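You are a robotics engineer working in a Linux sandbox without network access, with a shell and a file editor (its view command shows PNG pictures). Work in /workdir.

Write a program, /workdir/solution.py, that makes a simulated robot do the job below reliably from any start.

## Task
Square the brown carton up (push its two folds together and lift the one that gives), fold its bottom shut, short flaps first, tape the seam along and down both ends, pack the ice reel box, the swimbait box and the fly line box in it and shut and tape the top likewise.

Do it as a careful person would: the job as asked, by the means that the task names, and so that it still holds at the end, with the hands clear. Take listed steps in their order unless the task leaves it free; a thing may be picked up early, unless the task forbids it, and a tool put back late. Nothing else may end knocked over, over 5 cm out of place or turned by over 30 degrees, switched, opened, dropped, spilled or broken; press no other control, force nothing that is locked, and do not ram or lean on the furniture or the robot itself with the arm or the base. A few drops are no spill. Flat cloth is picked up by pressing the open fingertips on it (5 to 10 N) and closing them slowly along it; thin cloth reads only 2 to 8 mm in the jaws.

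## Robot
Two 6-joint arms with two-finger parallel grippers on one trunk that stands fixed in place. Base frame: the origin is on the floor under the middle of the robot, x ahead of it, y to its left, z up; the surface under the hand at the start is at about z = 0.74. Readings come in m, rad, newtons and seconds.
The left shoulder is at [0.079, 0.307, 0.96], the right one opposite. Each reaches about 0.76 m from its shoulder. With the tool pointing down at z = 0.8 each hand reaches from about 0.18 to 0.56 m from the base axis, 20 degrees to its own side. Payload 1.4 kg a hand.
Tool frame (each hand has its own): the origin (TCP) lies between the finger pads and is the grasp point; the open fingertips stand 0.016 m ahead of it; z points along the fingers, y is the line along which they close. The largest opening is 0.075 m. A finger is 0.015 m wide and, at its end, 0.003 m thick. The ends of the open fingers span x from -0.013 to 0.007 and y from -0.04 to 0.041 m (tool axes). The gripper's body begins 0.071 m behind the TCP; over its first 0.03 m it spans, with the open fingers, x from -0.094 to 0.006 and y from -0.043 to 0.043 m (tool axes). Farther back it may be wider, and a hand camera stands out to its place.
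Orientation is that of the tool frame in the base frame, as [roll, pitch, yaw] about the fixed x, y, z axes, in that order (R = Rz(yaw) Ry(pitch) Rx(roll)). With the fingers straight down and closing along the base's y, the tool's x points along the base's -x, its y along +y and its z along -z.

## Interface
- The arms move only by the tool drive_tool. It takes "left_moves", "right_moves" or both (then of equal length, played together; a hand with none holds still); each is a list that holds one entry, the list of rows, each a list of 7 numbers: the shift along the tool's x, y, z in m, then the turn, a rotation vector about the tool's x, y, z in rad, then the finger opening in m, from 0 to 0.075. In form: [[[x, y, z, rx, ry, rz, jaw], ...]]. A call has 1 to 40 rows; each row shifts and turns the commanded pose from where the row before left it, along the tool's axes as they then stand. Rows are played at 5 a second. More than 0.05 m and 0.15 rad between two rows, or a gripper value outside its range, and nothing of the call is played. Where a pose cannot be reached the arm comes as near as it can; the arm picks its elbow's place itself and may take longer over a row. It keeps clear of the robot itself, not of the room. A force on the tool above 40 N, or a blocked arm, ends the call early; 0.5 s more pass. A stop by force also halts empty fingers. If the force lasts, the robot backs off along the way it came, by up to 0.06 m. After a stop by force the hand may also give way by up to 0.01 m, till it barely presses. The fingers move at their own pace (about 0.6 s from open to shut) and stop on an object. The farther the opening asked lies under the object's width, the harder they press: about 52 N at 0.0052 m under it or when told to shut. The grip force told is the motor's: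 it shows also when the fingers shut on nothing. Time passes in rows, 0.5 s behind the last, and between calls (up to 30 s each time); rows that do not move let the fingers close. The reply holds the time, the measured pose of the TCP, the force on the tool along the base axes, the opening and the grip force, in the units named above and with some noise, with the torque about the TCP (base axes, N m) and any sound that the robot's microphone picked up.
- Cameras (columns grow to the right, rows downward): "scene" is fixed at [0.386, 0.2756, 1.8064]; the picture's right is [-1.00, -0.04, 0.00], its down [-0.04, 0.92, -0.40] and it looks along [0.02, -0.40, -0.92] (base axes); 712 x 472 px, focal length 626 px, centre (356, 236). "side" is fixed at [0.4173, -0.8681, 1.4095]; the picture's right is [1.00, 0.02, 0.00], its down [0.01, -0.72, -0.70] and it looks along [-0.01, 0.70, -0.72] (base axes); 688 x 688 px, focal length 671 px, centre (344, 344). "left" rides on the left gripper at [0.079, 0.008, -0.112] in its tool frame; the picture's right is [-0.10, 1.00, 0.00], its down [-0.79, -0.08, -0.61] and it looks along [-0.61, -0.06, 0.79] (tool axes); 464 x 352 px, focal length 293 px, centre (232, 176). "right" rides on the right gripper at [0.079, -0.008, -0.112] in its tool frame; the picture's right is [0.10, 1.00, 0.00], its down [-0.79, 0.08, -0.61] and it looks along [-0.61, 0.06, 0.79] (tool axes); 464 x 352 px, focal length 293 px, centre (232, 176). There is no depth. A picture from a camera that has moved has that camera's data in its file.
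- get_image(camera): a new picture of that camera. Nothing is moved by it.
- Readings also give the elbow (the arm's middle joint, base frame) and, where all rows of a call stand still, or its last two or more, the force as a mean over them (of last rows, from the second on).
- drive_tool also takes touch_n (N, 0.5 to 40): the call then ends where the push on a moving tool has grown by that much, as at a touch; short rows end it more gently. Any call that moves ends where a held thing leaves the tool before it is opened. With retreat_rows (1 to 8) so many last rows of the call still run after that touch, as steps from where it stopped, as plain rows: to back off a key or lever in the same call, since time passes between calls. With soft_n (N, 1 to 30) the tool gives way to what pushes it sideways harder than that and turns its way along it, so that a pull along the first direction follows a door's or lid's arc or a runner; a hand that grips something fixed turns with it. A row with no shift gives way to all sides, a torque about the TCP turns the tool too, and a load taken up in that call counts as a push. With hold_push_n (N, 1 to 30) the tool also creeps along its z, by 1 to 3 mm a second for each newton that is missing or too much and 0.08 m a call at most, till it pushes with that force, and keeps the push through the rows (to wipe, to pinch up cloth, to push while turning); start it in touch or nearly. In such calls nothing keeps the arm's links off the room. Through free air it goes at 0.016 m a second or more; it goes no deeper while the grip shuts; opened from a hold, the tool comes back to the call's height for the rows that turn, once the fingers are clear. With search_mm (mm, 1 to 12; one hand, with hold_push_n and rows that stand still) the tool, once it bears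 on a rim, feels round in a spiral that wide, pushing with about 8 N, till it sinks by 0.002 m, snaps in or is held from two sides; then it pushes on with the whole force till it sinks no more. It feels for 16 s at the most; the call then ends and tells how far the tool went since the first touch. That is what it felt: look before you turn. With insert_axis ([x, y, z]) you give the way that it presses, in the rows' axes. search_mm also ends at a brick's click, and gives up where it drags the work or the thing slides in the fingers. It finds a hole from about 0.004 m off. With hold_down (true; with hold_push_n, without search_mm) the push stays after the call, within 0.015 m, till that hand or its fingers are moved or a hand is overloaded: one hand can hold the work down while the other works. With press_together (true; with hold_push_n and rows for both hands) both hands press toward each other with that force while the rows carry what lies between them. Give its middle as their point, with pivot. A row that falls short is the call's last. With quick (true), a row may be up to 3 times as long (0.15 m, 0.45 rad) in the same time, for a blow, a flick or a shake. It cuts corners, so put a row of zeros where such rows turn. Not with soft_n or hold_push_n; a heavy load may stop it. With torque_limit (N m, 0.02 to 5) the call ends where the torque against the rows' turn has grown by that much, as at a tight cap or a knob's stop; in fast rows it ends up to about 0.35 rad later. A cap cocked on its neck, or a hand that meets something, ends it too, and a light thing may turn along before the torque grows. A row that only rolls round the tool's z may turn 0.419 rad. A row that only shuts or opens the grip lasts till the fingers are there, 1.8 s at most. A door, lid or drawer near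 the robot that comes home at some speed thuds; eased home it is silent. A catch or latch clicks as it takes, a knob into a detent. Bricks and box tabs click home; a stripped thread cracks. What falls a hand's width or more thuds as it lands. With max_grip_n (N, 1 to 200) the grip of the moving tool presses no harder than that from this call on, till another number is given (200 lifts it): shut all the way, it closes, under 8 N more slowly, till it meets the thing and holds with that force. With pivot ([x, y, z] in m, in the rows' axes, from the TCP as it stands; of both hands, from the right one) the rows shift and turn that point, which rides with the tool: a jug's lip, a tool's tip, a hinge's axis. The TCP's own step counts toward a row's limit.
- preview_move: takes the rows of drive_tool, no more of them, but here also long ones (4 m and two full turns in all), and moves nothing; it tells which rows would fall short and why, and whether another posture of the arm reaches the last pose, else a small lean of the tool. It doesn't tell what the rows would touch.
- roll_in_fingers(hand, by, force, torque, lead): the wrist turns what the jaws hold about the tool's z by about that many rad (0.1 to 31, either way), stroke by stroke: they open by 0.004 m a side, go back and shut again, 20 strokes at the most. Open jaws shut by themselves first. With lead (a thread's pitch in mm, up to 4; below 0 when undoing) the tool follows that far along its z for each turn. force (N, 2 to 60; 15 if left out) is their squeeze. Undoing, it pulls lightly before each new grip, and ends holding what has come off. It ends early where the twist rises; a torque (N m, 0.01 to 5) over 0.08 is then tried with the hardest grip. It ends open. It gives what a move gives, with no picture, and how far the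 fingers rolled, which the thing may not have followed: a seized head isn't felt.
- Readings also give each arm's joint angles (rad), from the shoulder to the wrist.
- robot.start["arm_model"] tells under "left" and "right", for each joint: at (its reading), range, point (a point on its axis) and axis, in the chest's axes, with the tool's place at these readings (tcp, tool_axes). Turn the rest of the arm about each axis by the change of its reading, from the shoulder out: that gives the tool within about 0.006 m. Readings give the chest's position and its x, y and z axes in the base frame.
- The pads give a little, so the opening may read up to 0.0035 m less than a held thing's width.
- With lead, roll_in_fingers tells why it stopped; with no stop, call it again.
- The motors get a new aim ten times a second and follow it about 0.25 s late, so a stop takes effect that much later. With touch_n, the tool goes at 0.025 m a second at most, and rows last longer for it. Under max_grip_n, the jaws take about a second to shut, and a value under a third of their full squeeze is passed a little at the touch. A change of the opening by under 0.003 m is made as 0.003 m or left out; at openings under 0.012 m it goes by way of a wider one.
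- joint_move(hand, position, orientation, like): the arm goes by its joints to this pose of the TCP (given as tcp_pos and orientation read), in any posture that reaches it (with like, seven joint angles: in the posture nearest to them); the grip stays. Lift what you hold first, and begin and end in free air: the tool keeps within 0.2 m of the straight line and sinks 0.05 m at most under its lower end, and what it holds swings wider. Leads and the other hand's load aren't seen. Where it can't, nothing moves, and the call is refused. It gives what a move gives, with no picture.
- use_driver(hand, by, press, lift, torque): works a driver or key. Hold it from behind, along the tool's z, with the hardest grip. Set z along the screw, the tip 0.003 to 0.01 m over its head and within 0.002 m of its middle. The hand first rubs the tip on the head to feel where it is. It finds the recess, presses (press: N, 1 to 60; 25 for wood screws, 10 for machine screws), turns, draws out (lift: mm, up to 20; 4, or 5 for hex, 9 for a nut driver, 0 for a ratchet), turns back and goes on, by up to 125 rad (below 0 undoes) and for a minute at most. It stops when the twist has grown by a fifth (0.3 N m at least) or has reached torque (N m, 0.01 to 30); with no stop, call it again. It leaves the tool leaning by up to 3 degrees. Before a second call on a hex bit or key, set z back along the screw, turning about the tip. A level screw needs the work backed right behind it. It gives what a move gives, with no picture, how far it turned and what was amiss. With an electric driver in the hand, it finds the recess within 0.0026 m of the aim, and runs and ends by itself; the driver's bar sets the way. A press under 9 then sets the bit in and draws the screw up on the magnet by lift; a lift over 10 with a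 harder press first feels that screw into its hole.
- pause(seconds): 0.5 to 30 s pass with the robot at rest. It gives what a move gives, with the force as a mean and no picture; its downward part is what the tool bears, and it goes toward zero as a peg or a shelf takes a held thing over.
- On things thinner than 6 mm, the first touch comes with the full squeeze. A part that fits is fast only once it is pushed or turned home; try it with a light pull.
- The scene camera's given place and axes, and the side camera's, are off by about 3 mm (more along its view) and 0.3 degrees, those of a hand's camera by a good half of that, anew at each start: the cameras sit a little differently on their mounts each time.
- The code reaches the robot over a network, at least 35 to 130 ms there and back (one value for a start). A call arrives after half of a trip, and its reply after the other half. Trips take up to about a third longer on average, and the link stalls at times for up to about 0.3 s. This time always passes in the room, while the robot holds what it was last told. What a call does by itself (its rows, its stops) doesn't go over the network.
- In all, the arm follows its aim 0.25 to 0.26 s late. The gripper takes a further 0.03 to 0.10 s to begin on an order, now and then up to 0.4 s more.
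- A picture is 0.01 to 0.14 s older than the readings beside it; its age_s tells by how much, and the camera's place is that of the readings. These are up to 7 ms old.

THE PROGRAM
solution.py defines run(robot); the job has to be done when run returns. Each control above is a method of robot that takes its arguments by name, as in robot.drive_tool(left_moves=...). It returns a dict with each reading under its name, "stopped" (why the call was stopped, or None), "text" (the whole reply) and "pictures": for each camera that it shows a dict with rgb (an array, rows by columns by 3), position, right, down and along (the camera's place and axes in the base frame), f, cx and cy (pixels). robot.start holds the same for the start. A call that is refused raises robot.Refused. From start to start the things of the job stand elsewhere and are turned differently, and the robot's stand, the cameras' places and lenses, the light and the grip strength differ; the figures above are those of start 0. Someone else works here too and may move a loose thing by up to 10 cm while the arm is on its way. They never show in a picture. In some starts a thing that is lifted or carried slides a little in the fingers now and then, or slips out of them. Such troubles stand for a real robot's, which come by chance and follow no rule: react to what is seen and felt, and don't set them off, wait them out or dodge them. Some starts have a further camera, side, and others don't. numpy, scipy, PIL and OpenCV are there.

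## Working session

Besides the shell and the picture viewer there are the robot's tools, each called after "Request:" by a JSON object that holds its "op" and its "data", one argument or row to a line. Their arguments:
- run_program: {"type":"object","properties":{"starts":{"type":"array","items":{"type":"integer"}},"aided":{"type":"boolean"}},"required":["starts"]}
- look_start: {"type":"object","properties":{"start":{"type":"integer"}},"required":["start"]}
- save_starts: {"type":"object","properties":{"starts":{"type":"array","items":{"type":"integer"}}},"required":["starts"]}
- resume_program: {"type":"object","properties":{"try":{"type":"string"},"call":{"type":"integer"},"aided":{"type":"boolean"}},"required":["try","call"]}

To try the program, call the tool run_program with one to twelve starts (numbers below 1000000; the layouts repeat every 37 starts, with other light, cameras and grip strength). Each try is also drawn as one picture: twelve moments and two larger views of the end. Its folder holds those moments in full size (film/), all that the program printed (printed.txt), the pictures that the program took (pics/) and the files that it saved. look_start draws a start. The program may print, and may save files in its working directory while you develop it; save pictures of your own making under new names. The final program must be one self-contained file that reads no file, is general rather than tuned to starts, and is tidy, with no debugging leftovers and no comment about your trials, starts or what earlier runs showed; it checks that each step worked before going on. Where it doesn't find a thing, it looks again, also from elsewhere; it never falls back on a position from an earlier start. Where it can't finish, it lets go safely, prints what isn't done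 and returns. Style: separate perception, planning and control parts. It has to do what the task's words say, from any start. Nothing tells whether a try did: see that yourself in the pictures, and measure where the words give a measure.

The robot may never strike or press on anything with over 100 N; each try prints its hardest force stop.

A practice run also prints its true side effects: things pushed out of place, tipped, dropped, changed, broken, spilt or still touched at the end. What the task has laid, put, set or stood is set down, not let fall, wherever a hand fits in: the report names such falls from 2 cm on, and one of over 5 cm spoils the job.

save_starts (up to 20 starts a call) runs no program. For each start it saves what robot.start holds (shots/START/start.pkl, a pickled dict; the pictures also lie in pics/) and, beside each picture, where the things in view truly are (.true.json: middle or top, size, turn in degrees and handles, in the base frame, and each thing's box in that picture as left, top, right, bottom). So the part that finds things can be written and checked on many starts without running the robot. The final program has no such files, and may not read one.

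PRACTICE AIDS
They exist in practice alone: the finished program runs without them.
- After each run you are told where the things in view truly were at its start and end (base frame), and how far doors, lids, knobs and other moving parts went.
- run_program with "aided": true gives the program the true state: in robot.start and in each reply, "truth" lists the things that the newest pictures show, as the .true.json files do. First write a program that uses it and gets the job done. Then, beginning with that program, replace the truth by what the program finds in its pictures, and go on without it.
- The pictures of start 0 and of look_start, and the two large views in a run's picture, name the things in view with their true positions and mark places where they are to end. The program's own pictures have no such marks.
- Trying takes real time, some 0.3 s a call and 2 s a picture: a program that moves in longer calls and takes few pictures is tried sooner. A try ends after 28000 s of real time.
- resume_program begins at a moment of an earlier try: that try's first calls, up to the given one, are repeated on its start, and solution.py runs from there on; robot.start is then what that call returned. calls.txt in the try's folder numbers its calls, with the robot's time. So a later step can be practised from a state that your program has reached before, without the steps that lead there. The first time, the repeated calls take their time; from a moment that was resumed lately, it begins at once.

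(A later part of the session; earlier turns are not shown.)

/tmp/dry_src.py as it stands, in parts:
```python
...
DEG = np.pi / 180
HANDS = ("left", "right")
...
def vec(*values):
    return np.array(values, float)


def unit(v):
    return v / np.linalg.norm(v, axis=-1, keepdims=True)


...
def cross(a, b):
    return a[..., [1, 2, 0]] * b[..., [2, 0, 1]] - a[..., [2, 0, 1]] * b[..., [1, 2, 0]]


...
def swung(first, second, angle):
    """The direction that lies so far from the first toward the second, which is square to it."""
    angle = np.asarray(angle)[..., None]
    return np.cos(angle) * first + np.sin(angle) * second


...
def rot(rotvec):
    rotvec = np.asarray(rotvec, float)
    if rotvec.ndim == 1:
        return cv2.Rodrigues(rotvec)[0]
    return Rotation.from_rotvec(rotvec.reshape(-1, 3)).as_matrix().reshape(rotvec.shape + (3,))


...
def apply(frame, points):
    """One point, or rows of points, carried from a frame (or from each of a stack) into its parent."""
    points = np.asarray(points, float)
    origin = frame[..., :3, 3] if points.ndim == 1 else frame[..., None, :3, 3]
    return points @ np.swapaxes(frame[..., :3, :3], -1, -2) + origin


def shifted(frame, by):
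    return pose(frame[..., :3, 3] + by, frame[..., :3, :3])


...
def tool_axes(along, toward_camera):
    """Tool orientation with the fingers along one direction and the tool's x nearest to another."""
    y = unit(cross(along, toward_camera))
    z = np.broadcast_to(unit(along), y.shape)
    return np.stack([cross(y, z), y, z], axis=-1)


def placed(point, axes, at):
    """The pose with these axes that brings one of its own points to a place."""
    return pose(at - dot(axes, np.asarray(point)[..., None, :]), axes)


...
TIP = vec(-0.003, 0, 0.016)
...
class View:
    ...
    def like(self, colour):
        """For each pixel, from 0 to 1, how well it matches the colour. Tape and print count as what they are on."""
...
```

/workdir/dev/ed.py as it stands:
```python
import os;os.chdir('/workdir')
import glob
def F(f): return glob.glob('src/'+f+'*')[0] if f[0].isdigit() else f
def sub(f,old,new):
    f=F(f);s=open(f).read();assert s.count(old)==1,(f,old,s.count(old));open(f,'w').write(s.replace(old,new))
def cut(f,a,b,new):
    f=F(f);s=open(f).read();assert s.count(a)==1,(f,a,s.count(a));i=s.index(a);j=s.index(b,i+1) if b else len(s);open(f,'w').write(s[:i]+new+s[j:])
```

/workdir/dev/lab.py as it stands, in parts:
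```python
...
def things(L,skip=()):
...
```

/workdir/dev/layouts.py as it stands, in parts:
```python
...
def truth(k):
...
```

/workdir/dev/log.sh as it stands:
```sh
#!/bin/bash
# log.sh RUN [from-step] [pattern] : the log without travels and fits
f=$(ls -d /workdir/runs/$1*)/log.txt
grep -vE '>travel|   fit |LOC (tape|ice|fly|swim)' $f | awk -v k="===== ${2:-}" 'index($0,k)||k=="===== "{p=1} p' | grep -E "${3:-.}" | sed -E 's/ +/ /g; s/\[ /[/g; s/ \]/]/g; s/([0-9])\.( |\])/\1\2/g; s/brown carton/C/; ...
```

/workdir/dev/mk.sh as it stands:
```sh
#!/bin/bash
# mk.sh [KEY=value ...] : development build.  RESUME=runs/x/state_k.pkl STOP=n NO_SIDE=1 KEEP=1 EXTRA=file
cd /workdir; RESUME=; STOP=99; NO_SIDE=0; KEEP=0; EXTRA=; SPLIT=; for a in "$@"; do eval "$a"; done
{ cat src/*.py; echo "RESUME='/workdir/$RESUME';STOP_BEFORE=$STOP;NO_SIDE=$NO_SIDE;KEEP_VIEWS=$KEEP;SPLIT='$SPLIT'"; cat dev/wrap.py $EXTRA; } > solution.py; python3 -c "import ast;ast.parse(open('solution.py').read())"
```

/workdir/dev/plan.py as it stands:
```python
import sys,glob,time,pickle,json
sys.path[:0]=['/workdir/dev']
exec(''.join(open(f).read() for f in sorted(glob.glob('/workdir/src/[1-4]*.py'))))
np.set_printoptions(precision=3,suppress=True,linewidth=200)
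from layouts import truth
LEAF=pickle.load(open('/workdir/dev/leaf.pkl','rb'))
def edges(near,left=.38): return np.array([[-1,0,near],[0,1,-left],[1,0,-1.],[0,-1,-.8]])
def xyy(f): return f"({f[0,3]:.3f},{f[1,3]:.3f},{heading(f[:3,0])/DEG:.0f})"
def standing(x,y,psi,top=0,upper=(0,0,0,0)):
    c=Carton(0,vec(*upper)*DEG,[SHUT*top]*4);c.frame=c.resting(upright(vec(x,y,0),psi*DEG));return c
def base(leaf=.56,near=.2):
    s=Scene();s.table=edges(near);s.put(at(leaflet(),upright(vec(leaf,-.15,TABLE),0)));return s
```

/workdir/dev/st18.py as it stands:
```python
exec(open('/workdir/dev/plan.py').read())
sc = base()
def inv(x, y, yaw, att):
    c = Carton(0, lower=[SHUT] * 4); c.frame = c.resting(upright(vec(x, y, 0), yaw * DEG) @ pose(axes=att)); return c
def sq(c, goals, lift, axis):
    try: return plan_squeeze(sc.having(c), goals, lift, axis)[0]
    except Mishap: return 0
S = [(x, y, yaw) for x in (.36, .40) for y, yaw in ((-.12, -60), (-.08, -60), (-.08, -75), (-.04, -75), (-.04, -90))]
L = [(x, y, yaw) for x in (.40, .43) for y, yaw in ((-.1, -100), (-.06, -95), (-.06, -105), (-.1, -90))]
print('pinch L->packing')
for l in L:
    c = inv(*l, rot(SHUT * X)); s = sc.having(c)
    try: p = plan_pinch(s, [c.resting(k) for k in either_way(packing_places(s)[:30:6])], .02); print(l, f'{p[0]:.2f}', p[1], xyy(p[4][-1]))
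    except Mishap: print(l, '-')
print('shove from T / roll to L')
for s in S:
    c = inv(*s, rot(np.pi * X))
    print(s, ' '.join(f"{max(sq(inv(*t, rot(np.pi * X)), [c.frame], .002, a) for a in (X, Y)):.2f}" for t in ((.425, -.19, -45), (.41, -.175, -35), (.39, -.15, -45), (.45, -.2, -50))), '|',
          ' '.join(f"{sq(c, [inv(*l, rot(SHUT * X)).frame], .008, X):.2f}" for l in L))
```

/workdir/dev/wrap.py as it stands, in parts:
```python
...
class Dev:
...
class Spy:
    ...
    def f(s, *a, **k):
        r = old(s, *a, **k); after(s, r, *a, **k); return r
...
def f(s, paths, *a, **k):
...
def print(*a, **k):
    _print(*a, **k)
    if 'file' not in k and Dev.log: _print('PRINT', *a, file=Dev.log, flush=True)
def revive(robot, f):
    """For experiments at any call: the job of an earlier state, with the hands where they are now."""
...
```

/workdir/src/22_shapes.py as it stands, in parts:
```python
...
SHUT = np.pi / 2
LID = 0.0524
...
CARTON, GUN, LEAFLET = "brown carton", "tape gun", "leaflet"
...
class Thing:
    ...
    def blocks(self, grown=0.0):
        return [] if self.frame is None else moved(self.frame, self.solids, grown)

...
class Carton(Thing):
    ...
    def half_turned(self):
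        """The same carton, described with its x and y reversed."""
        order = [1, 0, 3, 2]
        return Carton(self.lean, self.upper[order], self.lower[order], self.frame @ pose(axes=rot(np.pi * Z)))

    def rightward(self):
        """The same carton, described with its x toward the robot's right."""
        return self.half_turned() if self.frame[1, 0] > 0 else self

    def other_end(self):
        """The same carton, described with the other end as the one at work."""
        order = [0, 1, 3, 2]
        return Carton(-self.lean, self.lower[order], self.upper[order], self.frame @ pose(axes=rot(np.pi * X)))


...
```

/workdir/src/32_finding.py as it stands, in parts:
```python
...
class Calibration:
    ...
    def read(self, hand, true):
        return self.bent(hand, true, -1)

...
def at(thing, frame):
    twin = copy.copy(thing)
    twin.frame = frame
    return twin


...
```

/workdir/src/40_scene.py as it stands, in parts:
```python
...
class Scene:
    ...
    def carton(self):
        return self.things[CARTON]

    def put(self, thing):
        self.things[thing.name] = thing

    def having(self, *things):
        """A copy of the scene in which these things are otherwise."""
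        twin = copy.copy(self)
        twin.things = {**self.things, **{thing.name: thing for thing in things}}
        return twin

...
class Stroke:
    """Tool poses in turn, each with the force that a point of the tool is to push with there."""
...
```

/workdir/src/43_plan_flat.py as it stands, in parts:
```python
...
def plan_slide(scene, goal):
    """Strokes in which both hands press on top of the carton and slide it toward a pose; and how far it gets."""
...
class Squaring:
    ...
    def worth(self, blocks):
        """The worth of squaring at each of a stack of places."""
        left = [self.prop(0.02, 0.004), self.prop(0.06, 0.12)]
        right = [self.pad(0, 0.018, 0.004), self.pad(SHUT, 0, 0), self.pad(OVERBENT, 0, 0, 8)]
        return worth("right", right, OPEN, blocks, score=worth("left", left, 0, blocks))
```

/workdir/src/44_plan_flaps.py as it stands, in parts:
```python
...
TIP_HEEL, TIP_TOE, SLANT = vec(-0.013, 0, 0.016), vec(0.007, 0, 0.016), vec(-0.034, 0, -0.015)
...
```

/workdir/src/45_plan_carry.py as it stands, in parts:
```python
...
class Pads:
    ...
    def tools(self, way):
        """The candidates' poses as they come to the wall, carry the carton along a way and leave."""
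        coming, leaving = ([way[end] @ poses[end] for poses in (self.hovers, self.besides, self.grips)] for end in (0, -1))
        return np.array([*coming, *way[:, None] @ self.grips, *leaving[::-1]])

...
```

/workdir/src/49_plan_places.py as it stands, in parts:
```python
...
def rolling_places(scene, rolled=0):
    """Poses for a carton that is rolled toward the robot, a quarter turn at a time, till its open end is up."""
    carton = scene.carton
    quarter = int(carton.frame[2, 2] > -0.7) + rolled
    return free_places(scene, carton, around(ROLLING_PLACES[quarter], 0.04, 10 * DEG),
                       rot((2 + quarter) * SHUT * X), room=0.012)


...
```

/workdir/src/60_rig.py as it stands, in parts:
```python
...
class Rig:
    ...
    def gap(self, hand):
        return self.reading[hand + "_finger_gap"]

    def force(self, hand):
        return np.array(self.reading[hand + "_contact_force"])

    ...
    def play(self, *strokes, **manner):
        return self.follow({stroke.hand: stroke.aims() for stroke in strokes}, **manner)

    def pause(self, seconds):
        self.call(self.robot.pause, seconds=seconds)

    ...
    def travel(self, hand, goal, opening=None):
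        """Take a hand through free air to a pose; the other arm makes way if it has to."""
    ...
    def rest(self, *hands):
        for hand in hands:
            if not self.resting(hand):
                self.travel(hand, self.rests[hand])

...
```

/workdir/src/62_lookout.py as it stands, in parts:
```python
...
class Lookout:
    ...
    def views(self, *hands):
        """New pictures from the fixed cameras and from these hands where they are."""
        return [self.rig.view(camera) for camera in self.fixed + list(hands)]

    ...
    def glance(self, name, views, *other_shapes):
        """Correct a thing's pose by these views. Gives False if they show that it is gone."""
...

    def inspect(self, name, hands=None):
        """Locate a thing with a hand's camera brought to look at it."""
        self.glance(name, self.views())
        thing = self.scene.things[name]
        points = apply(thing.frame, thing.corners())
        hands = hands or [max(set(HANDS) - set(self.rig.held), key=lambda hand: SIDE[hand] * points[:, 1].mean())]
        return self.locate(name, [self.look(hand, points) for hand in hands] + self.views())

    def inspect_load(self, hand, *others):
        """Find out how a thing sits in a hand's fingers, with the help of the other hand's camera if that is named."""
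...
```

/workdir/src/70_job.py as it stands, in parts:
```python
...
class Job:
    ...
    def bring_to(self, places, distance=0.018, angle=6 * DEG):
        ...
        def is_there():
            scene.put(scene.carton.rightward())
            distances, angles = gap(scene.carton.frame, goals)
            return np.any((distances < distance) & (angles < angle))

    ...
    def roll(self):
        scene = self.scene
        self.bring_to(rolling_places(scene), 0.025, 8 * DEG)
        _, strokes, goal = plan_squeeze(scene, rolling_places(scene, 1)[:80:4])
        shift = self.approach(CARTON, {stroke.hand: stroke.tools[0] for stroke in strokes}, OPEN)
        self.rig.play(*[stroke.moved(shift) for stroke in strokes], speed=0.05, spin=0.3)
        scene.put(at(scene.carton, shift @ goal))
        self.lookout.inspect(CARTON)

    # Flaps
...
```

```bash
cd /workdir && python3 - <<'EOF'
exec(open('/workdir/dev/ed.py').read())
sub('22','''    def other_end(self):''','''    def like(self, frame):
        """The same carton, described so that it rests as at this pose and is turned least from it."""
        return min(self, self.half_turned(), key=lambda twin: gap(twin.frame, frame)[1] - 4 * twin.frame[2, :3] @ frame[2, :3])

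    def other_end(self):''')
sub('70','''            scene.put(scene.carton.rightward())
            distances''','''            scene.put(scene.carton.like(goals[0]))
            distances''')
sub('70','''        scene.put(at(scene.carton, shift @ goal))
        self.lookout.inspect(CARTON)
''','''        unrolled = scene.carton
        scene.put(at(unrolled, shift @ goal))
        self.lookout.inspect(CARTON, HANDS, unrolled)
''')
sub('62','''    def inspect(self, name, hands=None):
        """Locate a thing with a hand's camera brought to look at it."""
        self.glance(name, self.views())''','''    def inspect(self, name, hands=None, *other_shapes):
        """Locate a thing with a hand's camera brought to look at it."""
        other_shapes = self.scene.things[name], *other_shapes
        self.glance(name, self.views(), *other_shapes[1:])''')
sub('62','''for hand in hands] + self.views())

    def inspect_load''','''for hand in hands] + self.views(), *other_shapes[len(other_shapes) < 2:])

    def inspect_load''')
EOF
dev/mk.sh STOP=12 SPLIT=roll,slide KEEP=1
```

```text
(no output)
```

Request:
{"op": "resume_program", "data": {
  "try": "055_start7",
  "call": 367,
  "aided": true
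}}

```text
start 7: the program ran to its end; ended at 968 s after 275 calls; force stops 0; side effects: none; picture: runs/068_start7/film.png
truly, at the start (base frame, m): ice reel box middle [0.281, 0.12, 0.76], turned 81.0 degrees; brown carton inside top [0.281, -0.25, 0.818], turned -47.0 degrees; swimbait box middle [0.391, 0.06, 0.755], turned -91.0 degrees; fly line box middle [0.483, 0.015, 0.757], turned 31.0 degrees; brown carton back wall middle [0.416, -0.329, 0.751], turned to 178.0 degrees (shut 90.0, open 0.0); brown carton back bottom flap middle [0.351, -0.39, 0.751], turned to 0.0 degrees (shut 90.0, open 0.0); brown carton right wall middle [0.44, -0.355, 0.744], turned to 2.0 degrees (shut 90.0, open 0.0); brown carton right bottom flap middle [0.378, -0.413, 0.744], turned to -0.0 degrees (shut 90.0, open 0.0); brown carton back top flap middle [0.481, -0.268, 0.751], turned to 0.0 degrees (shut 90.0, open 0.0); brown carton front bottom flap middle [0.249, -0.28, 0.742], turned to 0.0 degrees (shut 90.0, open 0.0); brown carton left wall middle [0.29, -0.194, 0.748], turned to 2.0 degrees (shut 90.0, open 0.0); brown carton right top flap middle [0.502, -0.296, 0.744], turned to -0.0 degrees (shut 90.0, open 0.0); brown carton left bottom flap middle [0.228, -0.252, 0.748], turned to 0.0 degrees (shut 90.0, open 0.0); brown carton front top flap middle [0.378, -0.159, 0.742], turned to 0.0 degrees (shut 90.0, open 0.0); brown carton left top flap middle [0.352, -0.136, 0.748], turned to 0.0 degrees (shut 90.0, open 0.0); red tape gun middle [0.364, -0.596, 0.769], turned 10.0 degrees
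truly, at the end (base frame, m): brown carton middle [0.269, 0.01, 0.792], turned 119.0 degrees; ice reel box middle [0.362, 0.064, 0.767], turned 120.0 degrees; swimbait box middle [0.447, 0.243, 0.755], turned -92.0 degrees; fly line box middle [0.546, 0.218, 0.757], turned 91.0 degrees; brown carton right top flap middle [0.28, 0.147, 0.877], turned to 0.5 degrees (shut 90.0, open 0.0); red tape gun middle [0.476, -0.577, 0.769], turned 37.0 degrees; brown carton right wall middle [0.28, 0.147, 0.792], turned to 87.6 degrees (shut 90.0, open 0.0); carton leaflet middle [0.7, -0.201, 0.873], turned -80.0 degrees; brown carton left wall middle [0.39, -0.047, 0.792], turned to 87.6 degrees (shut 90.0, open 0.0); brown carton left top flap middle [0.39, -0.048, 0.877], turned to -1.0 degrees (shut 90.0, open 0.0); brown carton back top flap middle [0.4, 0.09, 0.881], turned to 0.5 degrees (shut 90.0, open 0.0); brown carton right bottom flap middle [0.3, 0.115, 0.746], turned to 89.9 degrees (shut 90.0, open 0.0); brown carton back wall middle [0.4, 0.09, 0.792], turned to 92.4 degrees (shut 90.0, open 0.0); brown carton front top flap middle [0.27, 0.01, 0.881], turned to 0.3 degrees (shut 90.0, open 0.0); brown carton back bottom flap middle [0.367, 0.072, 0.742], turned to 90.2 degrees (shut 90.0, open 0.0); brown carton front bottom flap middle [0.303, 0.028, 0.742], turned to 90.1 degrees (shut 90.0, open 0.0)
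truly, parts that move: brown carton back wall turns from 90 (shut) to 0 (open) degrees: 178 at the start, 92.4 to 178 on the way, 92.4 at the end; brown carton back bottom flap turns from 90 (shut) to 0 (open) degrees: 0 at the start, 0 to 90.3 on the way, 90.2 at the end; brown carton right wall turns from 90 (shut) to 0 (open) degrees: 2 at the start, 2 to 87.6 on the way, 87.6 at the end; brown carton right bottom flap turns from 90 (shut) to 0 (open) degrees: -0 at the start, -0 to 91 on the way, 89.9 at the end; brown carton back top flap turns from 90 (shut) to 0 (open) degrees: 0 at the start, -2.1 to 5.4 on the way, 0.5 at the end; brown carton front bottom flap turns from 90 (shut) to 0 (open) degrees: 0 at the start, 0 to 90.3 on the way, 90.1 at the end; brown carton left wall turns from 90 (shut) to 0 (open) degrees: 2 at the start, 2 to 87.6 on the way, 87.6 at the end; brown carton right top flap turns from 90 (shut) to 0 (open) degrees: -0 at the start, -0 to 0.5 on the way, 0.5 at the end
state 057_start7/state_8.pkl 0.001
FAILED 9 packing the ice reel box ile "solution.py", line 2169, in search
    raise Stuck(f"the {name} is nowhere to be seen")
<run_path>.Stuck: the ice reel box is nowhere to be seen
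```

```bash
cd /workdir && W=215 dev/log.sh 068 | sed -E 's/ b 90[?]? 90[?]? 90[?]? 90[?]? t/ t/' | head -70
```

```text
PRINT state 057_start7/state_8.pkl .001
[370 680s] pause (0.5,) w87 t 0 0 1 0 @.454,-.112,.866 y145 t90
[370 680s] ===== 8 turning the carton over real=1
[376 690s] find C 270 453 0.60 4
[376 690s] LOC C (.410,-.169,.867,-37) [sc, si, le, ri] err[2.3 4 1] -1.8d lean0.8 up[0 0 0 0] w87 t 0 0 1? 0 @.454,-.112,.866 y145 t90
[377 693s] slide:2370 | l[.319 -.122 .935] e[3 -5 6] 2.3d F[0 0 4] g0 f1:bbf+2 | r[.467 -.247 .932] e[-2 -1 3] 0.5d F[0 -1 1] g0 f1:bbf-1 w87 t 0 0 1? 0 @.455,-.113,.866 y145 t90
[379 694s] slide:2370 | l[.323 -.117 .932] e[14 -17 20] 7.4d F[-1 -1 12] g0 f1:bbf0 f1:fbf+1 | r[.461 -.242 0.93] e[5 5 10] 2.9d F[-1 0 7] g0 f1:bbf-3 f1:lbf+1 w87 t 0 0 1? 0 @.455,-.113,.866 y145 t90
[381 696s] slide:2370 | l[.306 -.053 .912] e[2 -2 -2] 0.6d F[1 -2 0] g0 | r[.431 -0.22 0.93] e[3 6 10] 3.6d F[0 -1 7] g0 f1:bbf-2 f1:lbf+2 w87 t 0 0 1? 0 @.455,-.112,.866 y145 t90
[383 698s] slide:2370 | l[.302 -.004 .911] e[-1 2 -4] 0.7d F[1 -1 0] g0 | r[.402 -.196 .931] e[5 7 10] 3.9d F[2 0 7] g0 f1:bbf-2 w87 t 0 0 1? 0 @.455,-.112,.866 y145 t90
[385 699s] slide:2370 | l[.301 0.04 .912] e[-3 2 -3] 0.6d F[0 -1 1] g0 | r[.371 -.167 .931] e[6 8 11] 4.4d F[1 0 7] g0 f1:bbf-1 w87 t 0 0 1? 0 @.455,-.112,.866 y145 t90
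[387 701s] slide:2370 | l[.305 .078 .912] e[-1 1 -3] 0.7d F[0 -2 1] g0 | r[.339 -.137 .931] e[6 8 12] 4.2d F[1 0 8] g0 f1:bbf-1 f1:fbf+0 w87 t 0 0 1? 0 @.455,-.112,.866 y145 t90
[389 702s] slide:2370 | l[.314 .062 .925] e[-2 1 -4] 0.5d F[1 -2 1] g0 | r[.347 -0.14 .933] e[0 2 4] 1.2d F[0 0 2] g0 f1:bbf+0 f1:fbf+0 w87 t 0 0 1? 0 @.455,-.112,.866 y145 t90
[391 704s] slide:2370 | l[.316 .061 .955] e[-1 -1 -4] 0.3d F[0 0 0] g0 | r[.345 -.142 .959] e[-2 0 0] 0.4d F[0 -1 0] g0 w87 t 0 0 1? 0 @.455,-.112,.866 y145 t90
[396 704s] find C 350 513 0.68 4
[396 704s] LOC C (.411,-.170,.867,-36) [sc, si, le, ri] err[2.5 2.9 1] -1.6d lean0.6 up[0 0 0 0] w87 t 0 0 2 0 @.455,-.112,.866 y145 t90
[405 717s] find C 320 508 0.63 4
[405 717s] LOC C (.412,-.170,.867,-34) [sc, si, le, ri] err[1.2 4.6 1] +0.8d lean1.2 up[0 0 -1 0] w87 t 0 0 2? 0 @.455,-.112,.866 y145 t90
[406 720s] slide:2370 | l[.321 -.121 .935] e[1 0 5] 0.4d F[-1 0 2] g0 f1:bbf+2 | r[.473 -.239 .932] e[0 2 1] 0.7d F[0 0 1] g0 f0:bbf-1 w87 t 0 0 2? 0 @.456,-.113,.866 y145 t90
[408 722s] slide:2370 | l[.321 -0.12 .933] e[9 -13 19] 5.1d F[-1 0 7] g0 f1:bbf+0 | r[.472 -.239 .927] e[7 4 6] 2.7d F[0 -2 4] g0 f1:bbf-6 f0:lbf-2 w87 t 0 0 2? -1 @.457,-.112,.866 y145 t90
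[410 723s] slide:2370 | l[.305 -.061 .919] e[1 0 4] 0.8d F[1 -2 0] g0 | r[0.44 -.217 .928] e[6 6 7] 3.1d F[2 -1 4] g0 f0:bbf-5 f0:lbf-1 w87 t 0 0 2? 0 @.452,-.106,.866 y143 t90
[412 725s] slide:2370 | l[.298 -.014 .919] e[0 1 3] 0.8d F[1 -2 0] g0 | r[.407 -.195 .928] e[5 5 7] 3.1d F[2 0 4] g0 f0:bbf-5 f0:lbf-1 w87 t 0 0 2? 0 @.448,-.103,.866 y143 t90
[414 726s] slide:2370 | l[.296 .028 .919] e[0 1 3] 0.7d F[0 -2 0] g0 | r[.374 -.168 .929] e[5 7 7] 3.1d F[1 0 3] g0 f0:bbf-4 w87 t 0 0 2? 0 @.443,-.099,.866 y143 t90
[416 728s] slide:2370 | l[.295 .066 0.92] e[1 0 4] 0.7d F[0 -1 1] g0 | r[0.34 -.139 .929] e[6 8 8] 3.3d F[1 -1 4] g0 f0:bbf-4 f0:rbf+0 w87 t 0 0 2? 0 @.439,-.095,.866 y143 t90
[418 729s] slide:2370 | l[.301 .053 .931] e[-2 0 1] 1.0d F[0 0 -1] g0 | r[.343 -.139 .932] e[-2 5 1] 1.0d F[-1 -1 -1] g0 f0:bbf-1 w87 t 0 0 2? 0 @.438,-.095,.866 y143 t90
[420 730s] slide:2370 | l[.302 0.05 .962] e[-1 -2 2] 0.7d F[0 0 -1] g0 | r[.344 -.139 .961] e[0 4 1] 0.8d F[0 0 -1] g0 w87 t 0 0 2? 0 @.438,-.095,.866 y143 t90
[425 730s] find C 337 471 0.72 4
[425 730s] LOC C (.393,-.152,.867,-38) [sc, si, le, ri] err[2.7 3 1] +0.1d lean1.3 up[1 0 -1 -1] w87 t 0 0 1 0 @.438,-.095,.866 y143 t90
[434 743s] find C 283 490 0.58 4
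[434 743s] LOC C (.391,-.153,.867,-41) [sc, si, le, ri] err[3.8 -0.3 1] -3.7d lean0.0 up[1 0 -1 -1] w87 t 0 0 1? 0 @.438,-.095,.866 y143 t90
[435 747s] slide:2370 | l[0.31 -.099 .935] e[7 -5 7] 2.6d F[1 0 4] g0 | r[.441 -0.23 .934] e[-1 -1 2] 0.5d F[1 1 2] g0 f1:bbf+1 w87 t 0 0 1? 0 @.439,-.095,.866 y143 t90
[437 748s] slide:2370 | l[0.31 -.095 .932] e[15 -17 19] 6.5d F[-1 1 9] g0 f1:bbf+0 f1:fbf+1 | r[.439 -.229 .932] e[14 -1 10] 3.6d F[1 -1 8] g0 f1:bbf-2 f1:lbf+2 w87 t 0 0 1? 0 @.439,-.095,.866 y143 t90
[439 750s] slide:2370 | l[.309 -.053 0.93] e[12 -18 16] 5.8d F[0 -1 9] g0 f1:rbf+1 f1:fbf+2 | r[.423 -.215 .932] e[21 -5 9] 5.0d F[3 -3 7] g0 f1:bbf-1 f1:lbf+3 w87 b 90 91 90 90 t 0 0 1? -2 @.443,-.088,.866 y136 t90
[441 751s] slide:2370 | l[.309 -.005 .923] e[9 -10 9] 3.2d F[-1 0 4] g0 f0:rw+2 f0:rbf+2 | r[.401 -.194 .933] e[23 -5 9] 5.2d F[4 -2 6] g0 f1:bbf-1 f1:lbf+3 w87 b 90 91 90 90 t 0 0? 1? -2 @.436,-.072,.866 y130 t90
[443 753s] slide:2370 | l[.306 .041 .913] e[0 0 -1] 0.6d F[1 -1 0] g0 f0:rw+2 f0:rbf+3 | r[.375 -.167 .933] e[21 -2 10] 4.6d F[3 -2 6] g0 f1:bbf0 w87 b 90 91 90 90 t 0 0? 1? -1 @.412,-.045,.866 y129 t90
[445 754s] slide:2370 | l[.312 .077 .913] e[0 2 -2] 1.3d F[0 0 0] g0 f0:rw+2 f0:rbf+2 | r[.349 -.142 .933] e[20 -4 9] 4.8d F[3 -4 7] g0 f1:bbf0 w87 b 90 91 90 90 t 0 0? 1? -1 @.399,-.024,.866 y124 t90
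[447 756s] slide:2370 | l[.321 .064 .926] e[-1 4 -3] 1.5d F[0 -1 1] g0 | r[.349 -0.14 .935] e[7 -4 3] 1.4d F[1 0 3] g0 f1:bbf+1 w87 b 90 91 90 90 t 0 0? 1? 0 @.415,-.034,.866 y116 t90
[449 757s] slide:2370 | l[.324 .061 .957] e[2 0 -2] 0.7d F[0 1 -1] g0 | r[.345 -0.14 .962] e[2 -4 0] 0.4d F[0 -1 0] g0 w87 b 90 91 90 90 t 0 0? 1? 0 @.415,-.034,.866 y116 t90
[454 757s] LOC C (.347,-.060,.867,-64) [sc, si, le, ri] err[2.5 3.5 1] -0.2d lean3.3 up[0 0 -1 -1] w87 b 90 91 90 90 t 0 0? 0 0 @.415,-.034,.866 y116 t90
[460 765s] LOC C (.345,-.062,.867,-65) [sc, si, le, ri] err[2 -2.2 1] -0.8d lean6.1 up[0 0 -1 0] w87 b 90 91 90 90 t 0 0 0 0 @.415,-.034,.866 y116 t90
[461 767s] roll:2449 | l[.362 .059 .929] e[1 1 0] 0.6d F[0 1 0] g75 | r[.429 -.142 .931] e[0 -2 1] 0.4d F[2 -1 0] g75 w87 b 90 91 90 90 t 0 0 0 0 @.415,-.034,.866 y116 t90
[463 769s] roll:2449 | l[.368 .046 .929] e[-11 12 -9] 5.0d F[-5 7 -1] g75 f1:rw+3 | r[.422 -0.13 .931] e[11 -15 -8] 5.0d F[4 -7 1] g75 f1:lw-6 w87 b 90 91 90 90 t 0 0 0 0 @.415,-.033,.867 y117 t90
[465 770s] roll:2449 | l[.361 .042 .959] e[-10 11 -11] 4.9d F[-4 6 -1] g75 f1:rw+3 | r[.416 -.134 .959] e[14 -15 -11] 5.4d F[4 -5 -1] g75 f0:lw-5 w87 b 90 91 90 90 t 0 0 0 0 @.415,-.033,.900 y117 t101
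[467 773s] roll:2449 | l[0.33 .028 .986] e[-12 18 -17] 6.6d F[-3 6 -2] g75 f1:rw+3 | r[.385 -.147 .977] e[15 -13 -8] 6.1d F[4 -6 -1] g75 f0:lw-4 w87 b 90 91 90 90 t 0 0 0 0 @.403,-.038,.941 y116 t128
[469 775s] roll:2449 | l[.296 .013 .978] e[-9 23 -21] 7.5d F[-1 5 0] g75 f1:rw+3 | r[.355 -0.16 .959] e[17 -12 -5] 6.1d F[3 -5 0] g75 f0:lw-5 w87 b 90 91 90 90 t 0 0 0 0 @.381,-.047,.950 y116 t150
[471 777s] roll:2449 | l[.271 0 .944] e[-8 22 -19] 7.2d F[-2 6 1] g75 | r[.331 -.173 .924] e[18 -14 -3] 6.4d F[2 -5 0] g75 f0:lw-5 w87 b 90 91 90 90 t 0 0 0 4 @.356,-.061,.926 y116 t162
[473 779s] roll:2449 | l[.259 -.004 .907] e[-8 24 -20] 8.0d F[-4 6 2] g75 f1:rw+3 | r[.318 -.176 .887] e[17 -12 -4] 6.4d F[3 -7 0] g75 f0:lw-5 w87 b 90 91 90 90 t 0 0 0 1 @.339,-.066,.900 y115 t178
[475 781s] roll:2449 | l[.254 0.01 .903] e[1 -1 -2] 0.6d F[0 -2 0] g75 | r[.325 -.188 .889] e[1 -2 2] 0.6d F[-1 0 0] g75 w87 t 0 0 0 1 @.340,-.066,.895 y115 t180
[477 782s] roll:2449 | l[.235 .019 .925] e[1 0 -2] 0.3d F[1 0 0] g75 | r[.312 -.214 .896] e[0 -2 0] 0.8d F[0 1 -1] g75 w87 t 0 0 0 1 @.340,-.066,.895 y115 t180
[486 790s] LOC C (.340,-.060,.818,-65) [le, ri, sc, si] err[1.1 4.8 0.2] +0.0d lean1.3 up[0 0 0 0] w87 t 0 0 0 1 @.340,-.066,.895 y115 t180
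[492 796s] LOC C (.338,-.060,.818,-65) [sc, si, le, ri] err[-0.1 2.6 0.1] -0.0d lean2.9 up[-1 0 0 0] w87 t 0 0 0 1 @.340,-.066,.895 y115 t180
[493 798s] roll:2449 | l[.314 .054 .914] e[-1 0 -1] 0.2d F[-2 0 0] g75 | r[0.4 -.144 0.91] e[0 -1 2] 0.5d F[0 0 1] g75 w87 t 0 0 0 1 @.340,-.066,.895 y115 t180
[495 800s] roll:2449 | l[0.32 .043 .916] e[-9 9 -15] 4.7d F[-4 6 -1] g75 | r[.393 -.132 .909] e[10 -16 -7] 4.9d F[6 -7 1] g75 f1:lw-5 w87 t 0 0 0 1 @.339,-.063,.895 y115 t180
[497 801s] roll:2449 | l[.332 .049 .936] e[-4 9 -14] 4.3d F[-4 5 -1] g75 | r[.393 -0.13 .928] e[10 -17 -8] 5.1d F[3 -6 0] g75 f0:lw-5 w87 t 0 0 0 1 @.344,-.058,.914 y111 t177
[499 804s] roll:2449 | l[0.33 .058 .941] e[-4 10 -15] 4.6d F[-1 4 -1] g75 f1:rw+3 | r[.376 -.122 .932] e[7 -14 -6] 4.5d F[3 -5 0] g75 f0:lw-5 w88 t 0 0 0 1 @.346,-.041,.910 y104 t171
[501 806s] roll:2449 | l[0.34 .075 .924] e[7 7 -5] 3.6d F[-2 7 4] g75 f1:rw+3 | r[.368 -.109 .908] e[10 -17 -6] 5.7d F[2 -7 1] g75 f0:lw-6 w88 t 0 0 0 1 @.354,-.026,.901 y101 t177
[503 808s] roll:2449 | l[.381 .101 .914] e[32 6 27] 12.0d F[-6 14 14] g75 f1:rw-1 | r[.388 -.082 .901] e[26 -18 21] 9.8d F[-2 -15 11] g75 f4:lw-3 w88 t 0 0 0 5 @.386,-.001,.899 y95 t175
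[505 810s] roll:2449 | l[0.41 .114 .902] e[48 4 50] 20.5d F[-6 14 22] g74 f1:rw-2 | r[.406 -.067 .895] e[40 -18 47] 16.0d F[-8 -18 17] g75 f0:lw-4 w88 t -1 0 0 5 @.412,.014,.899 y92 t175
[507 811s] roll:2449 | l[.404 .122 0.9] e[34 -11 56] 20.3d F[-4 2 20] g74 | r[.402 -.073 .892] e[31 9 56] 14.3d F[0 -2 11] g75 f1:lw-4 w88 t -1 0 0 3 @.405,.013,.898 y92 t177
[509 813s] roll:2449 | l[.362 .143 .884] e[7 -13 27] 7.3d F[1 -7 11] g75 | r[.368 -0.08 .894] e[20 17 45] 11.7d F[-1 2 8] g75 f1:lw+0 w88 t -1 0 0 1 @.368,.013,.902 y91 t170
[512 813s] find C 69 180 0.38 2
[512 813s] find C 77 163 0.47 2
[518 820s] find C 265 424 0.62 4
[518 820s] find C 148 431 0.34 4
[518 820s] find C 266 424 0.63 4
[518 820s] LOC C (.403,.020,.818,-89) [le, ri, sc, si] err[1.9 6.6 0.2] -0.6d lean0.2 up[-1 0 0 0] w88 t -1 0 0 1 @.401,.013,.895 y91 t180
[524 830s] LOC C (.402,.021,.818,-89) [sc, si, le, ri] err[1.4 5.4 0.2] +0.0d lean1.9 up[-1 0 0 1] w88 t -1 0 0 1 @.401,.013,.895 y91 t180
[525 832s] slide:2370 | l[.405 .112 .912] e[0 1 3] 0.4d F[-1 0 3] g0 | r[.413 -.083 .912] e[-1 -3 3] 0.5d F[0 -1 6] g0 w88 t -1 0 0 1 @.401,.013,.895 y91 t180
[527 834s] slide:2370 | l[.403 .111 0.91] e[13 -2 10] 4.0d F[0 3 14] g0 | r[.413 -.084 0.91] e[12 7 11] 3.9d F[-2 -1 11] g0 w88 t -1 0 0 1 @.401,.013,.895 y91 t180
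[529 835s] slide:2370 | l[.391 .097 .911] e[22 4 10] 6.4d F[4 3 10] g0 | r[.407 -.098 .911] e[16 12 11] 5.1d F[1 3 8] g0 w88 t -1 0 0 1 @.393,.001,.895 y93 t180
[531 837s] slide:2370 | l[.372 .077 .912] e[23 3 10] 6.4d F[3 3 10] g0 | r[.397 -.118 .911] e[16 11 11] 5.0d F[3 3 6] g0 w87 t -1 0 0 1 @.378,-.019,.895 y96 t180
```

```bash
cd /workdir && W=215 dev/log.sh 068 | sed -E 's/ b 90[?]? 90[?]? 90[?]? 90[?]? t/ t/' | tail -n +74 | grep -v "find C" | cut -c1-190 | head -48; cat > dev/st21.py <<'EOF'
exec(open('/workdir/dev/st18.py').read().split('S = [')[0])
sc = base(.64)
for (x, y, yaw), att in (((.408,-.174,-35), np.pi), ((.411,-.170,-36), np.pi), ((.393,-.152,-38), np.pi), ((.403,.02,-89), -SHUT)):
    c = inv(x, y, yaw, rot(att * X)); s = sc.having(c)
    st, g = plan_slide(s, rolling_places(s)[0]); print([(k.tools[1][2, :3]).round(2) for k in st])
EOF
python3 dev/st21.py
```

```text
[539 842s] slide:2370 | l[.321 .031 .938] e[2 0 -2] 1.0d F[0 1 -1] g0 | r[.374 -.154 .939] e[0 0 0] 0.6d F[0 0 0] g0 w87 t -1 0 0 1 @.345,-.060,.895 y104 t180
[544 842s] LOC C (.345,-.053,.818,-76) [sc, si, le, ri] err[0.7 4 0.1] -0.9d lean2.1 up[-1 0 0 1] w87 t -1 0 0 1 @.345,-.060,.895 y104 t180
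[550 849s] LOC C (.344,-.054,.818,-76) [sc, si, le, ri] err[0.7 1.3 -0.1] -0.7d lean3.9 up[-2 0 1 0] w87 t -1 0 0 1 @.345,-.060,.895 y104 t180
[551 851s] roll:2449 | l[.344 .064 .916] e[0 1 2] 0.4d F[0 0 0] g75 | r[.396 -.151 .913] e[1 -3 3] 0.4d F[0 -1 0] g75 w87 t -1 0 0 1 @.345,-.060,.895 y104 t180
[553 852s] roll:2449 | l[.348 0.05 .917] e[-3 8 -10] 3.7d F[-2 6 0] g75 f0:rw+3 | r[0.39 -.137 .912] e[4 -16 -7] 4.5d F[3 -7 -1] g75 f0:lw-6 w87 t -1 0 0 1 @.344,-.058,.895 y104 t180
[555 854s] roll:2449 | l[.352 .054 .935] e[-1 8 -12] 4.2d F[1 6 -1] g75 | r[.389 -.134 .931] e[4 -16 -9] 4.8d F[3 -6 -1] g75 f1:lw-5 f2:ltf+3 w87 t -1 0 0 1 @.346,-.054,.913 y102 t177
[557 856s] roll:2449 | l[.342 .061 .939] e[0 10 -14] 4.8d F[0 6 -1] g75 | r[0.37 -.128 .936] e[3 -15 -8] 4.4d F[2 -6 1] g75 f1:lw-5 w87 t -1 0 0 1 @.341,-.044,.909 y99 t155
[559 858s] roll:2449 | l[.338 .073 .919] e[4 10 -9] 4.3d F[0 5 0] g75 | r[.364 -.117 .917] e[11 -15 -4] 5.4d F[3 -7 1] g75 f1:lw-6 w87 t -1 0 0 1 @.349,-.032,.899 y96 t149
[561 860s] roll:2449 | l[.354 0.09 .886] e[10 9 -2] 4.8d F[-1 9 5] g75 f1:rw+3 | r[0.38 -.099 .899] e[25 -14 13] 7.7d F[-1 -15 11] g75 f0:lw-4 w87 t -1 0 0 1 @.376,-.015,.903 y94 t161
[563 862s] roll:2449 | l[.384 .094 .883] e[31 3 29] 10.0d F[1 14 17] g75 f1:rw+2 | r[.408 -.093 .891] e[49 -18 38] 15.5d F[-2 -22 17] g75 f0:lw-4 w88 t -1 0 0 1 @.412,-.012,.900 y94 t174
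[565 864s] roll:2449 | l[0.38 0.1 .883] e[20 -13 38] 9.2d F[2 -5 12] g75 | r[.404 -.099 .892] e[40 6 50] 14.0d F[0 -4 14] g75 f1:lw-4 w88 t -1 0 0 1 @.405,-.013,.901 y94 t172
[567 865s] roll:2449 | l[.344 .133 .861] e[-1 -3 3] 0.9d F[-1 0 -1] g75 | r[.346 -.121 .862] e[1 1 4] 1.2d F[2 1 -1] g75 w88 t -1 0 0 1 @.366,-.004,.892 y94 t141
[576 874s] LOC C (.378,-.010,.792,-72) [le, ri, sc, si] err[1.5 -1.4 0.4] -0.1d lean3.5 up[-1 -2 0 0] w88 t -1 0 0 1 @.305,-.037,.792 y108 t90
[577 878s] pause (0.5,) w88 t -1 0 0 1 @.305,-.037,.792 y108 t90
[577 878s] ===== 9 packing the ice reel box real=339
[581 885s] LOC C (.381,-.006,.792,-73) [sc, si, le] err[4 3.8 0.4] -1.3d lean4.1 up[-1 0 2 4] w88 t -1 0 0 1 @.305,-.037,.792 y108 t90
[582 888s] clasp:2400 | l[.448 .034 .894] e[-1 2 3] 0.3d F[1 0 1] g30 w88 t -1 0 0 1 @.305,-.037,.792 y108 t90
[583 889s] fingers left 2.6mm 56.1N
[584 892s] pinch_carry:2413 | l[.389 .104 .894] e[2 1 1] 0.4d F[1 -1 0] g3 f2:btf-5 w88 t -1 0 0 0 @.266,.007,.792 y119 t90
[585 892s] pinch_carry:2414 | l[.389 .104 .894] e[1 1 2] 0.3d F[1 -1 4] g3 f0:btf-4 w88 t -1 0 0 0 @.266,.007,.792 y119 t90
[586 894s] fingers left 29.6mm 0.0N
[587 895s] pinch_carry:2417 | l[.379 .119 .948] e[0 1 -1] 0.9d F[0 -1 -1] g30 w88 t -1 0 0 0 @.266,.007,.792 y120 t90
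[593 900s] LOC C (.329,.053,.792,-59) [le, sc, si] err[-2.1 5.2 0.4] +1.5d lean0.9 up[9 0 0 0] w88 t -1 0 0 0 @.266,.007,.792 y120 t90
[597 904s] find ice reel box 42 62 0.68 3
[598 905s] take:2312 | l[.313 .249 .774] e[1 1 1] 0.4d F[-1 -1 1] g75 f2:ice+1 w88 t -1 0 0 0 @.266,.007,.792 y120 t90
[599 908s] fingers left 55.9mm 11.5N
[600 909s] take:2318 | l[.312 .249 .797] e[1 1 -1] 0.5d F[-1 0 -2] g56 held[-4 -5 1] w88 t -1 0 0 0 @.266,.007,.792 y120 t90
[604 914s] LOC C (.330,.051,.792,-61) [sc, si, le] err[-3.3 7.4 0.4] -0.7d lean-0.2 up[8 0 0 3] w88? t -1 0 0 0 @.266,.007,.792 y120 t90
[605 919s] put_in:2594 | l[.356 .069 .785] e[1 1 1] 0.8d F[1 1 3] g56 f14:btf+2 P16:rtf+0 held[-4 -1 1] w88? t -1 0 0 0 @.266,.007,.792 y120 t90
[606 920s] MOVED ice reel box [0.36, .063, .771] 119.0 -> [.361, .064, .767] 120.0 0
[606 920s] fingers left 64.0mm 0.1N
[607 924s] put_in:2597 | l[.341 0.06 .969] e[0 0 -2] 0.3d F[-1 1 -1] g64 w88? t -1 0 0 0 @.269,.010,.792 y119 t90
[616 930s] LOC C (.337,.051,.792,-61) [le, ri, sc, si] err[1.7 1.6 0.4] -0.2d lean1.5 up[1 0 0 2] w88 t -1 0 0 0 @.269,.010,.792 y119 t90
[616 930s] FLAPS (.336,.051,.792,-61) err[1.3 2.5 0.4] -0.1d lean1.2 up[1 0 0 2] w88 t -1 0 0 0 @.269,.010,.792 y119 t90
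[619 930s] find ice reel box 1 32 0.03 3
[619 930s] find ice reel box 1 23 0.04 3
[623 943s] find ice reel box 0 0 0.00 3
[625 945s] find ice reel box 0 0 0.00 4
[627 948s] find ice reel box 0 0 0.00 5
[630 951s] find ice reel box 0 0 0.00 6
[633 954s] find ice reel box 0 0 0.00 7
[635 956s] find ice reel box 0 0 0.00 8
[637 958s] find ice reel box 0 0 0.00 9
[639 961s] find ice reel box 0 0 0.00 10
[642 965s] find ice reel box 0 0 0.00 11
[644 968s] find ice reel box 0 0 0.00 12
Traceback (most recent call last):
 File "solution.py", line 2766, in run
[array([-0.35,  0.61, -0.71]), array([-0.61,  0.35, -0.71])]
[array([-0.35,  0.61, -0.71]), array([ 0.  ,  0.71, -0.71])]
[array([-0.35,  0.61, -0.71]), array([-0.61,  0.35, -0.71])]
[array([-0.61,  0.35, -0.71]), array([-0.25,  0.43, -0.87])]
```

```bash
cd /workdir && cat > exp/q6.py <<'EOF'
def run(robot):
    job = revive(robot, '057_start7/state_8.pkl'); rig, scene = job.rig, job.scene
    scene.put(scene.carton.rightward()); rig.rest('left'); rig.pause(.5)
    c0 = scene.carton.frame; p0 = vec(*Dev.truth['brown carton']['centre']); sign = -1; out = {}
    for tilt in (15, 30, 45):
      for az in (0, 45, 90, 135, 180):
        p = vec(*Dev.truth['brown carton']['centre']); f = shifted(c0, p - p0); scene.put(at(scene.carton, f))
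        top = f[:3, 3] + LID * Z + .012 * f[:3, 1]
        n = swung(-Z, swung(X, Y, az * DEG), tilt * DEG)   # up, in tool axes
        base_axes = tool_axes(-Z + 0 * swung(X, Y, np.arange(0, 360, 10) * DEG), swung(X, Y, np.arange(0, 360, 10) * DEG)) @ rot(unit(cross(n, -Z)) * tilt * DEG)
        pt = TIP_HEEL if n[0] > .01 else TIP_TOE if n[0] < -.01 else TIP
        sign = -1 if (p - p0) @ f[:3, 0] > -.015 else 1
        way = sign * 0.03 * f[:3, 0]
        tools = [placed(pt, base_axes, q) for q in (top + .03 * Z, top, top + way)]
        sc = worth('right', tools, 0, scene.blocks(CARTON)); k = sc.argmax()
        if sc[k] < .02: continue
        h, a, b = (t[k] for t in tools)
        rig.travel('right', h, 0)
        rig.play(Stroke('right', [a, a], [0 * Z, -6 * Z], pt), speed=.06); z = apply(rig.at('right'), pt)[2] - top[2]; p = vec(*Dev.truth['brown carton']['centre']); F = rig.force('right')[2]
        rig.play(Stroke('right', [b, b, shifted(b, .03 * Z)], [-6 * Z + 2.3 * unit(way), 0 * Z, 0 * Z], pt), speed=.05)
        print(tilt, az, h[2, :3].round(2), f"moved {1000 * (vec(*Dev.truth['brown carton']['centre']) - p) @ unit(way):.0f} sunk {1000 * z:.1f} F {F:.0f}")
EOF
dev/mk.sh EXTRA=exp/q6.py
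```

```text
(no output)
```

Request:
{"op": "resume_program", "data": {
  "try": "055_start7",
  "call": 367,
  "aided": true
}}

```text
start 7: the program ran to its end; ended at 785 s after 49 calls; force stops 0; side effects: none; picture: runs/069_start7/film.png
truly, at the start (base frame, m): ice reel box middle [0.281, 0.12, 0.76], turned 81.0 degrees; brown carton inside top [0.281, -0.25, 0.818], turned -47.0 degrees; swimbait box middle [0.391, 0.06, 0.755], turned -91.0 degrees; fly line box middle [0.483, 0.015, 0.757], turned 31.0 degrees; brown carton back wall middle [0.416, -0.329, 0.751], turned to 178.0 degrees (shut 90.0, open 0.0); brown carton back bottom flap middle [0.351, -0.39, 0.751], turned to 0.0 degrees (shut 90.0, open 0.0); brown carton right wall middle [0.44, -0.355, 0.744], turned to 2.0 degrees (shut 90.0, open 0.0); brown carton right bottom flap middle [0.378, -0.413, 0.744], turned to -0.0 degrees (shut 90.0, open 0.0); brown carton back top flap middle [0.481, -0.268, 0.751], turned to 0.0 degrees (shut 90.0, open 0.0); brown carton front bottom flap middle [0.249, -0.28, 0.742], turned to 0.0 degrees (shut 90.0, open 0.0); brown carton left wall middle [0.29, -0.194, 0.748], turned to 2.0 degrees (shut 90.0, open 0.0); brown carton right top flap middle [0.502, -0.296, 0.744], turned to -0.0 degrees (shut 90.0, open 0.0); brown carton left bottom flap middle [0.228, -0.252, 0.748], turned to 0.0 degrees (shut 90.0, open 0.0); brown carton front top flap middle [0.378, -0.159, 0.742], turned to 0.0 degrees (shut 90.0, open 0.0); brown carton left top flap middle [0.352, -0.136, 0.748], turned to 0.0 degrees (shut 90.0, open 0.0); red tape gun middle [0.364, -0.596, 0.769], turned 10.0 degrees
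truly, at the end (base frame, m): brown carton middle [0.474, -0.093, 0.866], turned 146.0 degrees; ice reel box middle [0.322, 0.246, 0.76], turned -158.0 degrees; brown carton inside top [0.431, -0.156, 0.911], turned 146.0 degrees; swimbait box middle [0.447, 0.243, 0.755], turned -92.0 degrees; fly line box middle [0.546, 0.218, 0.757], turned 91.0 degrees; brown carton right bottom flap middle [0.366, -0.114, 0.913], turned to 90.0 degrees (shut 90.0, open 0.0); brown carton front bottom flap middle [0.452, -0.124, 0.917], turned to 90.3 degrees (shut 90.0, open 0.0); brown carton back bottom flap middle [0.403, -0.185, 0.917], turned to 90.2 degrees (shut 90.0, open 0.0); brown carton right wall middle [0.335, -0.092, 0.866], turned to 87.4 degrees (shut 90.0, open 0.0); brown carton left bottom flap middle [0.49, -0.195, 0.913], turned to 90.0 degrees (shut 90.0, open 0.0); brown carton back wall middle [0.382, -0.216, 0.866], turned to 92.6 degrees (shut 90.0, open 0.0); brown carton left wall middle [0.52, -0.218, 0.866], turned to 87.4 degrees (shut 90.0, open 0.0); brown carton right top flap middle [0.335, -0.092, 0.782], turned to 0.0 degrees (shut 90.0, open 0.0); brown carton front top flap middle [0.473, -0.093, 0.778], turned to 0.9 degrees (shut 90.0, open 0.0); brown carton back top flap middle [0.382, -0.217, 0.778], turned to -0.7 degrees (shut 90.0, open 0.0); brown carton left top flap middle [0.52, -0.218, 0.782], turned to -0.0 degrees (shut 90.0, open 0.0)
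truly, parts that move: brown carton back wall turns from 90 (shut) to 0 (open) degrees: 178 at the start, 92.6 to 178 on the way, 92.6 at the end; brown carton back bottom flap turns from 90 (shut) to 0 (open) degrees: 0 at the start, 0 to 90.3 on the way, 90.2 at the end; brown carton right wall turns from 90 (shut) to 0 (open) degrees: 2 at the start, 2 to 87.4 on the way, 87.4 at the end; brown carton right bottom flap turns from 90 (shut) to 0 (open) degrees: -0 at the start, -0 to 90 on the way, 90 at the end; brown carton back top flap turns from 90 (shut) to 0 (open) degrees: 0 at the start, -1.4 to 0.5 on the way, -0.7 at the end; brown carton front bottom flap turns from 90 (shut) to 0 (open) degrees: 0 at the start, 0 to 90.3 on the way, 90.3 at the end; brown carton left wall turns from 90 (shut) to 0 (open) degrees: 2 at the start, 2 to 87.4 on the way, 87.4 at the end; brown carton right top flap turns from 90 (shut) to 0 (open) degrees: -0 at the start, -0 to -0 on the way, 0 at the end
15 0 [ 0.26  0.   -0.97] moved 27 sunk -3.1 F 2
15 45 [ 0.18  0.18 -0.97] moved 32 sunk -3.6 F 1
15 90 [ 0.    0.26 -0.97] moved 31 sunk -3.2 F 4
15 135 [-0.18  0.18 -0.97] moved 19 sunk -3.0 F 5
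15 180 [-0.26  0.   -0.97] moved 31 sunk -2.6 F 1
30 0 [ 0.5   0.   -0.87] moved 32 sunk -5.4 F 2
30 45 [ 0.35  0.35 -0.87] moved 33 sunk -4.8 F 4
30 90 [ 0.    0.5  -0.87] moved 32 sunk -2.6 F 6
30 135 [-0.35  0.35 -0.87] moved 26 sunk -3.4 F 6
30 180 [-0.5   0.   -0.87] moved 30 sunk -3.3 F 4
45 0 [ 0.71  0.   -0.71] moved 19 sunk 3.0 F 17
45 45 [ 0.5   0.5  -0.71] moved 25 sunk -3.6 F 7
45 90 [ 0.    0.71 -0.71] moved 28 sunk -3.2 F 6
45 135 [-0.5   0.5  -0.71] moved 31 sunk -3.7 F 7
45 180 [-0.71  0.   -0.71] moved 0 sunk -4.3 F 6
```

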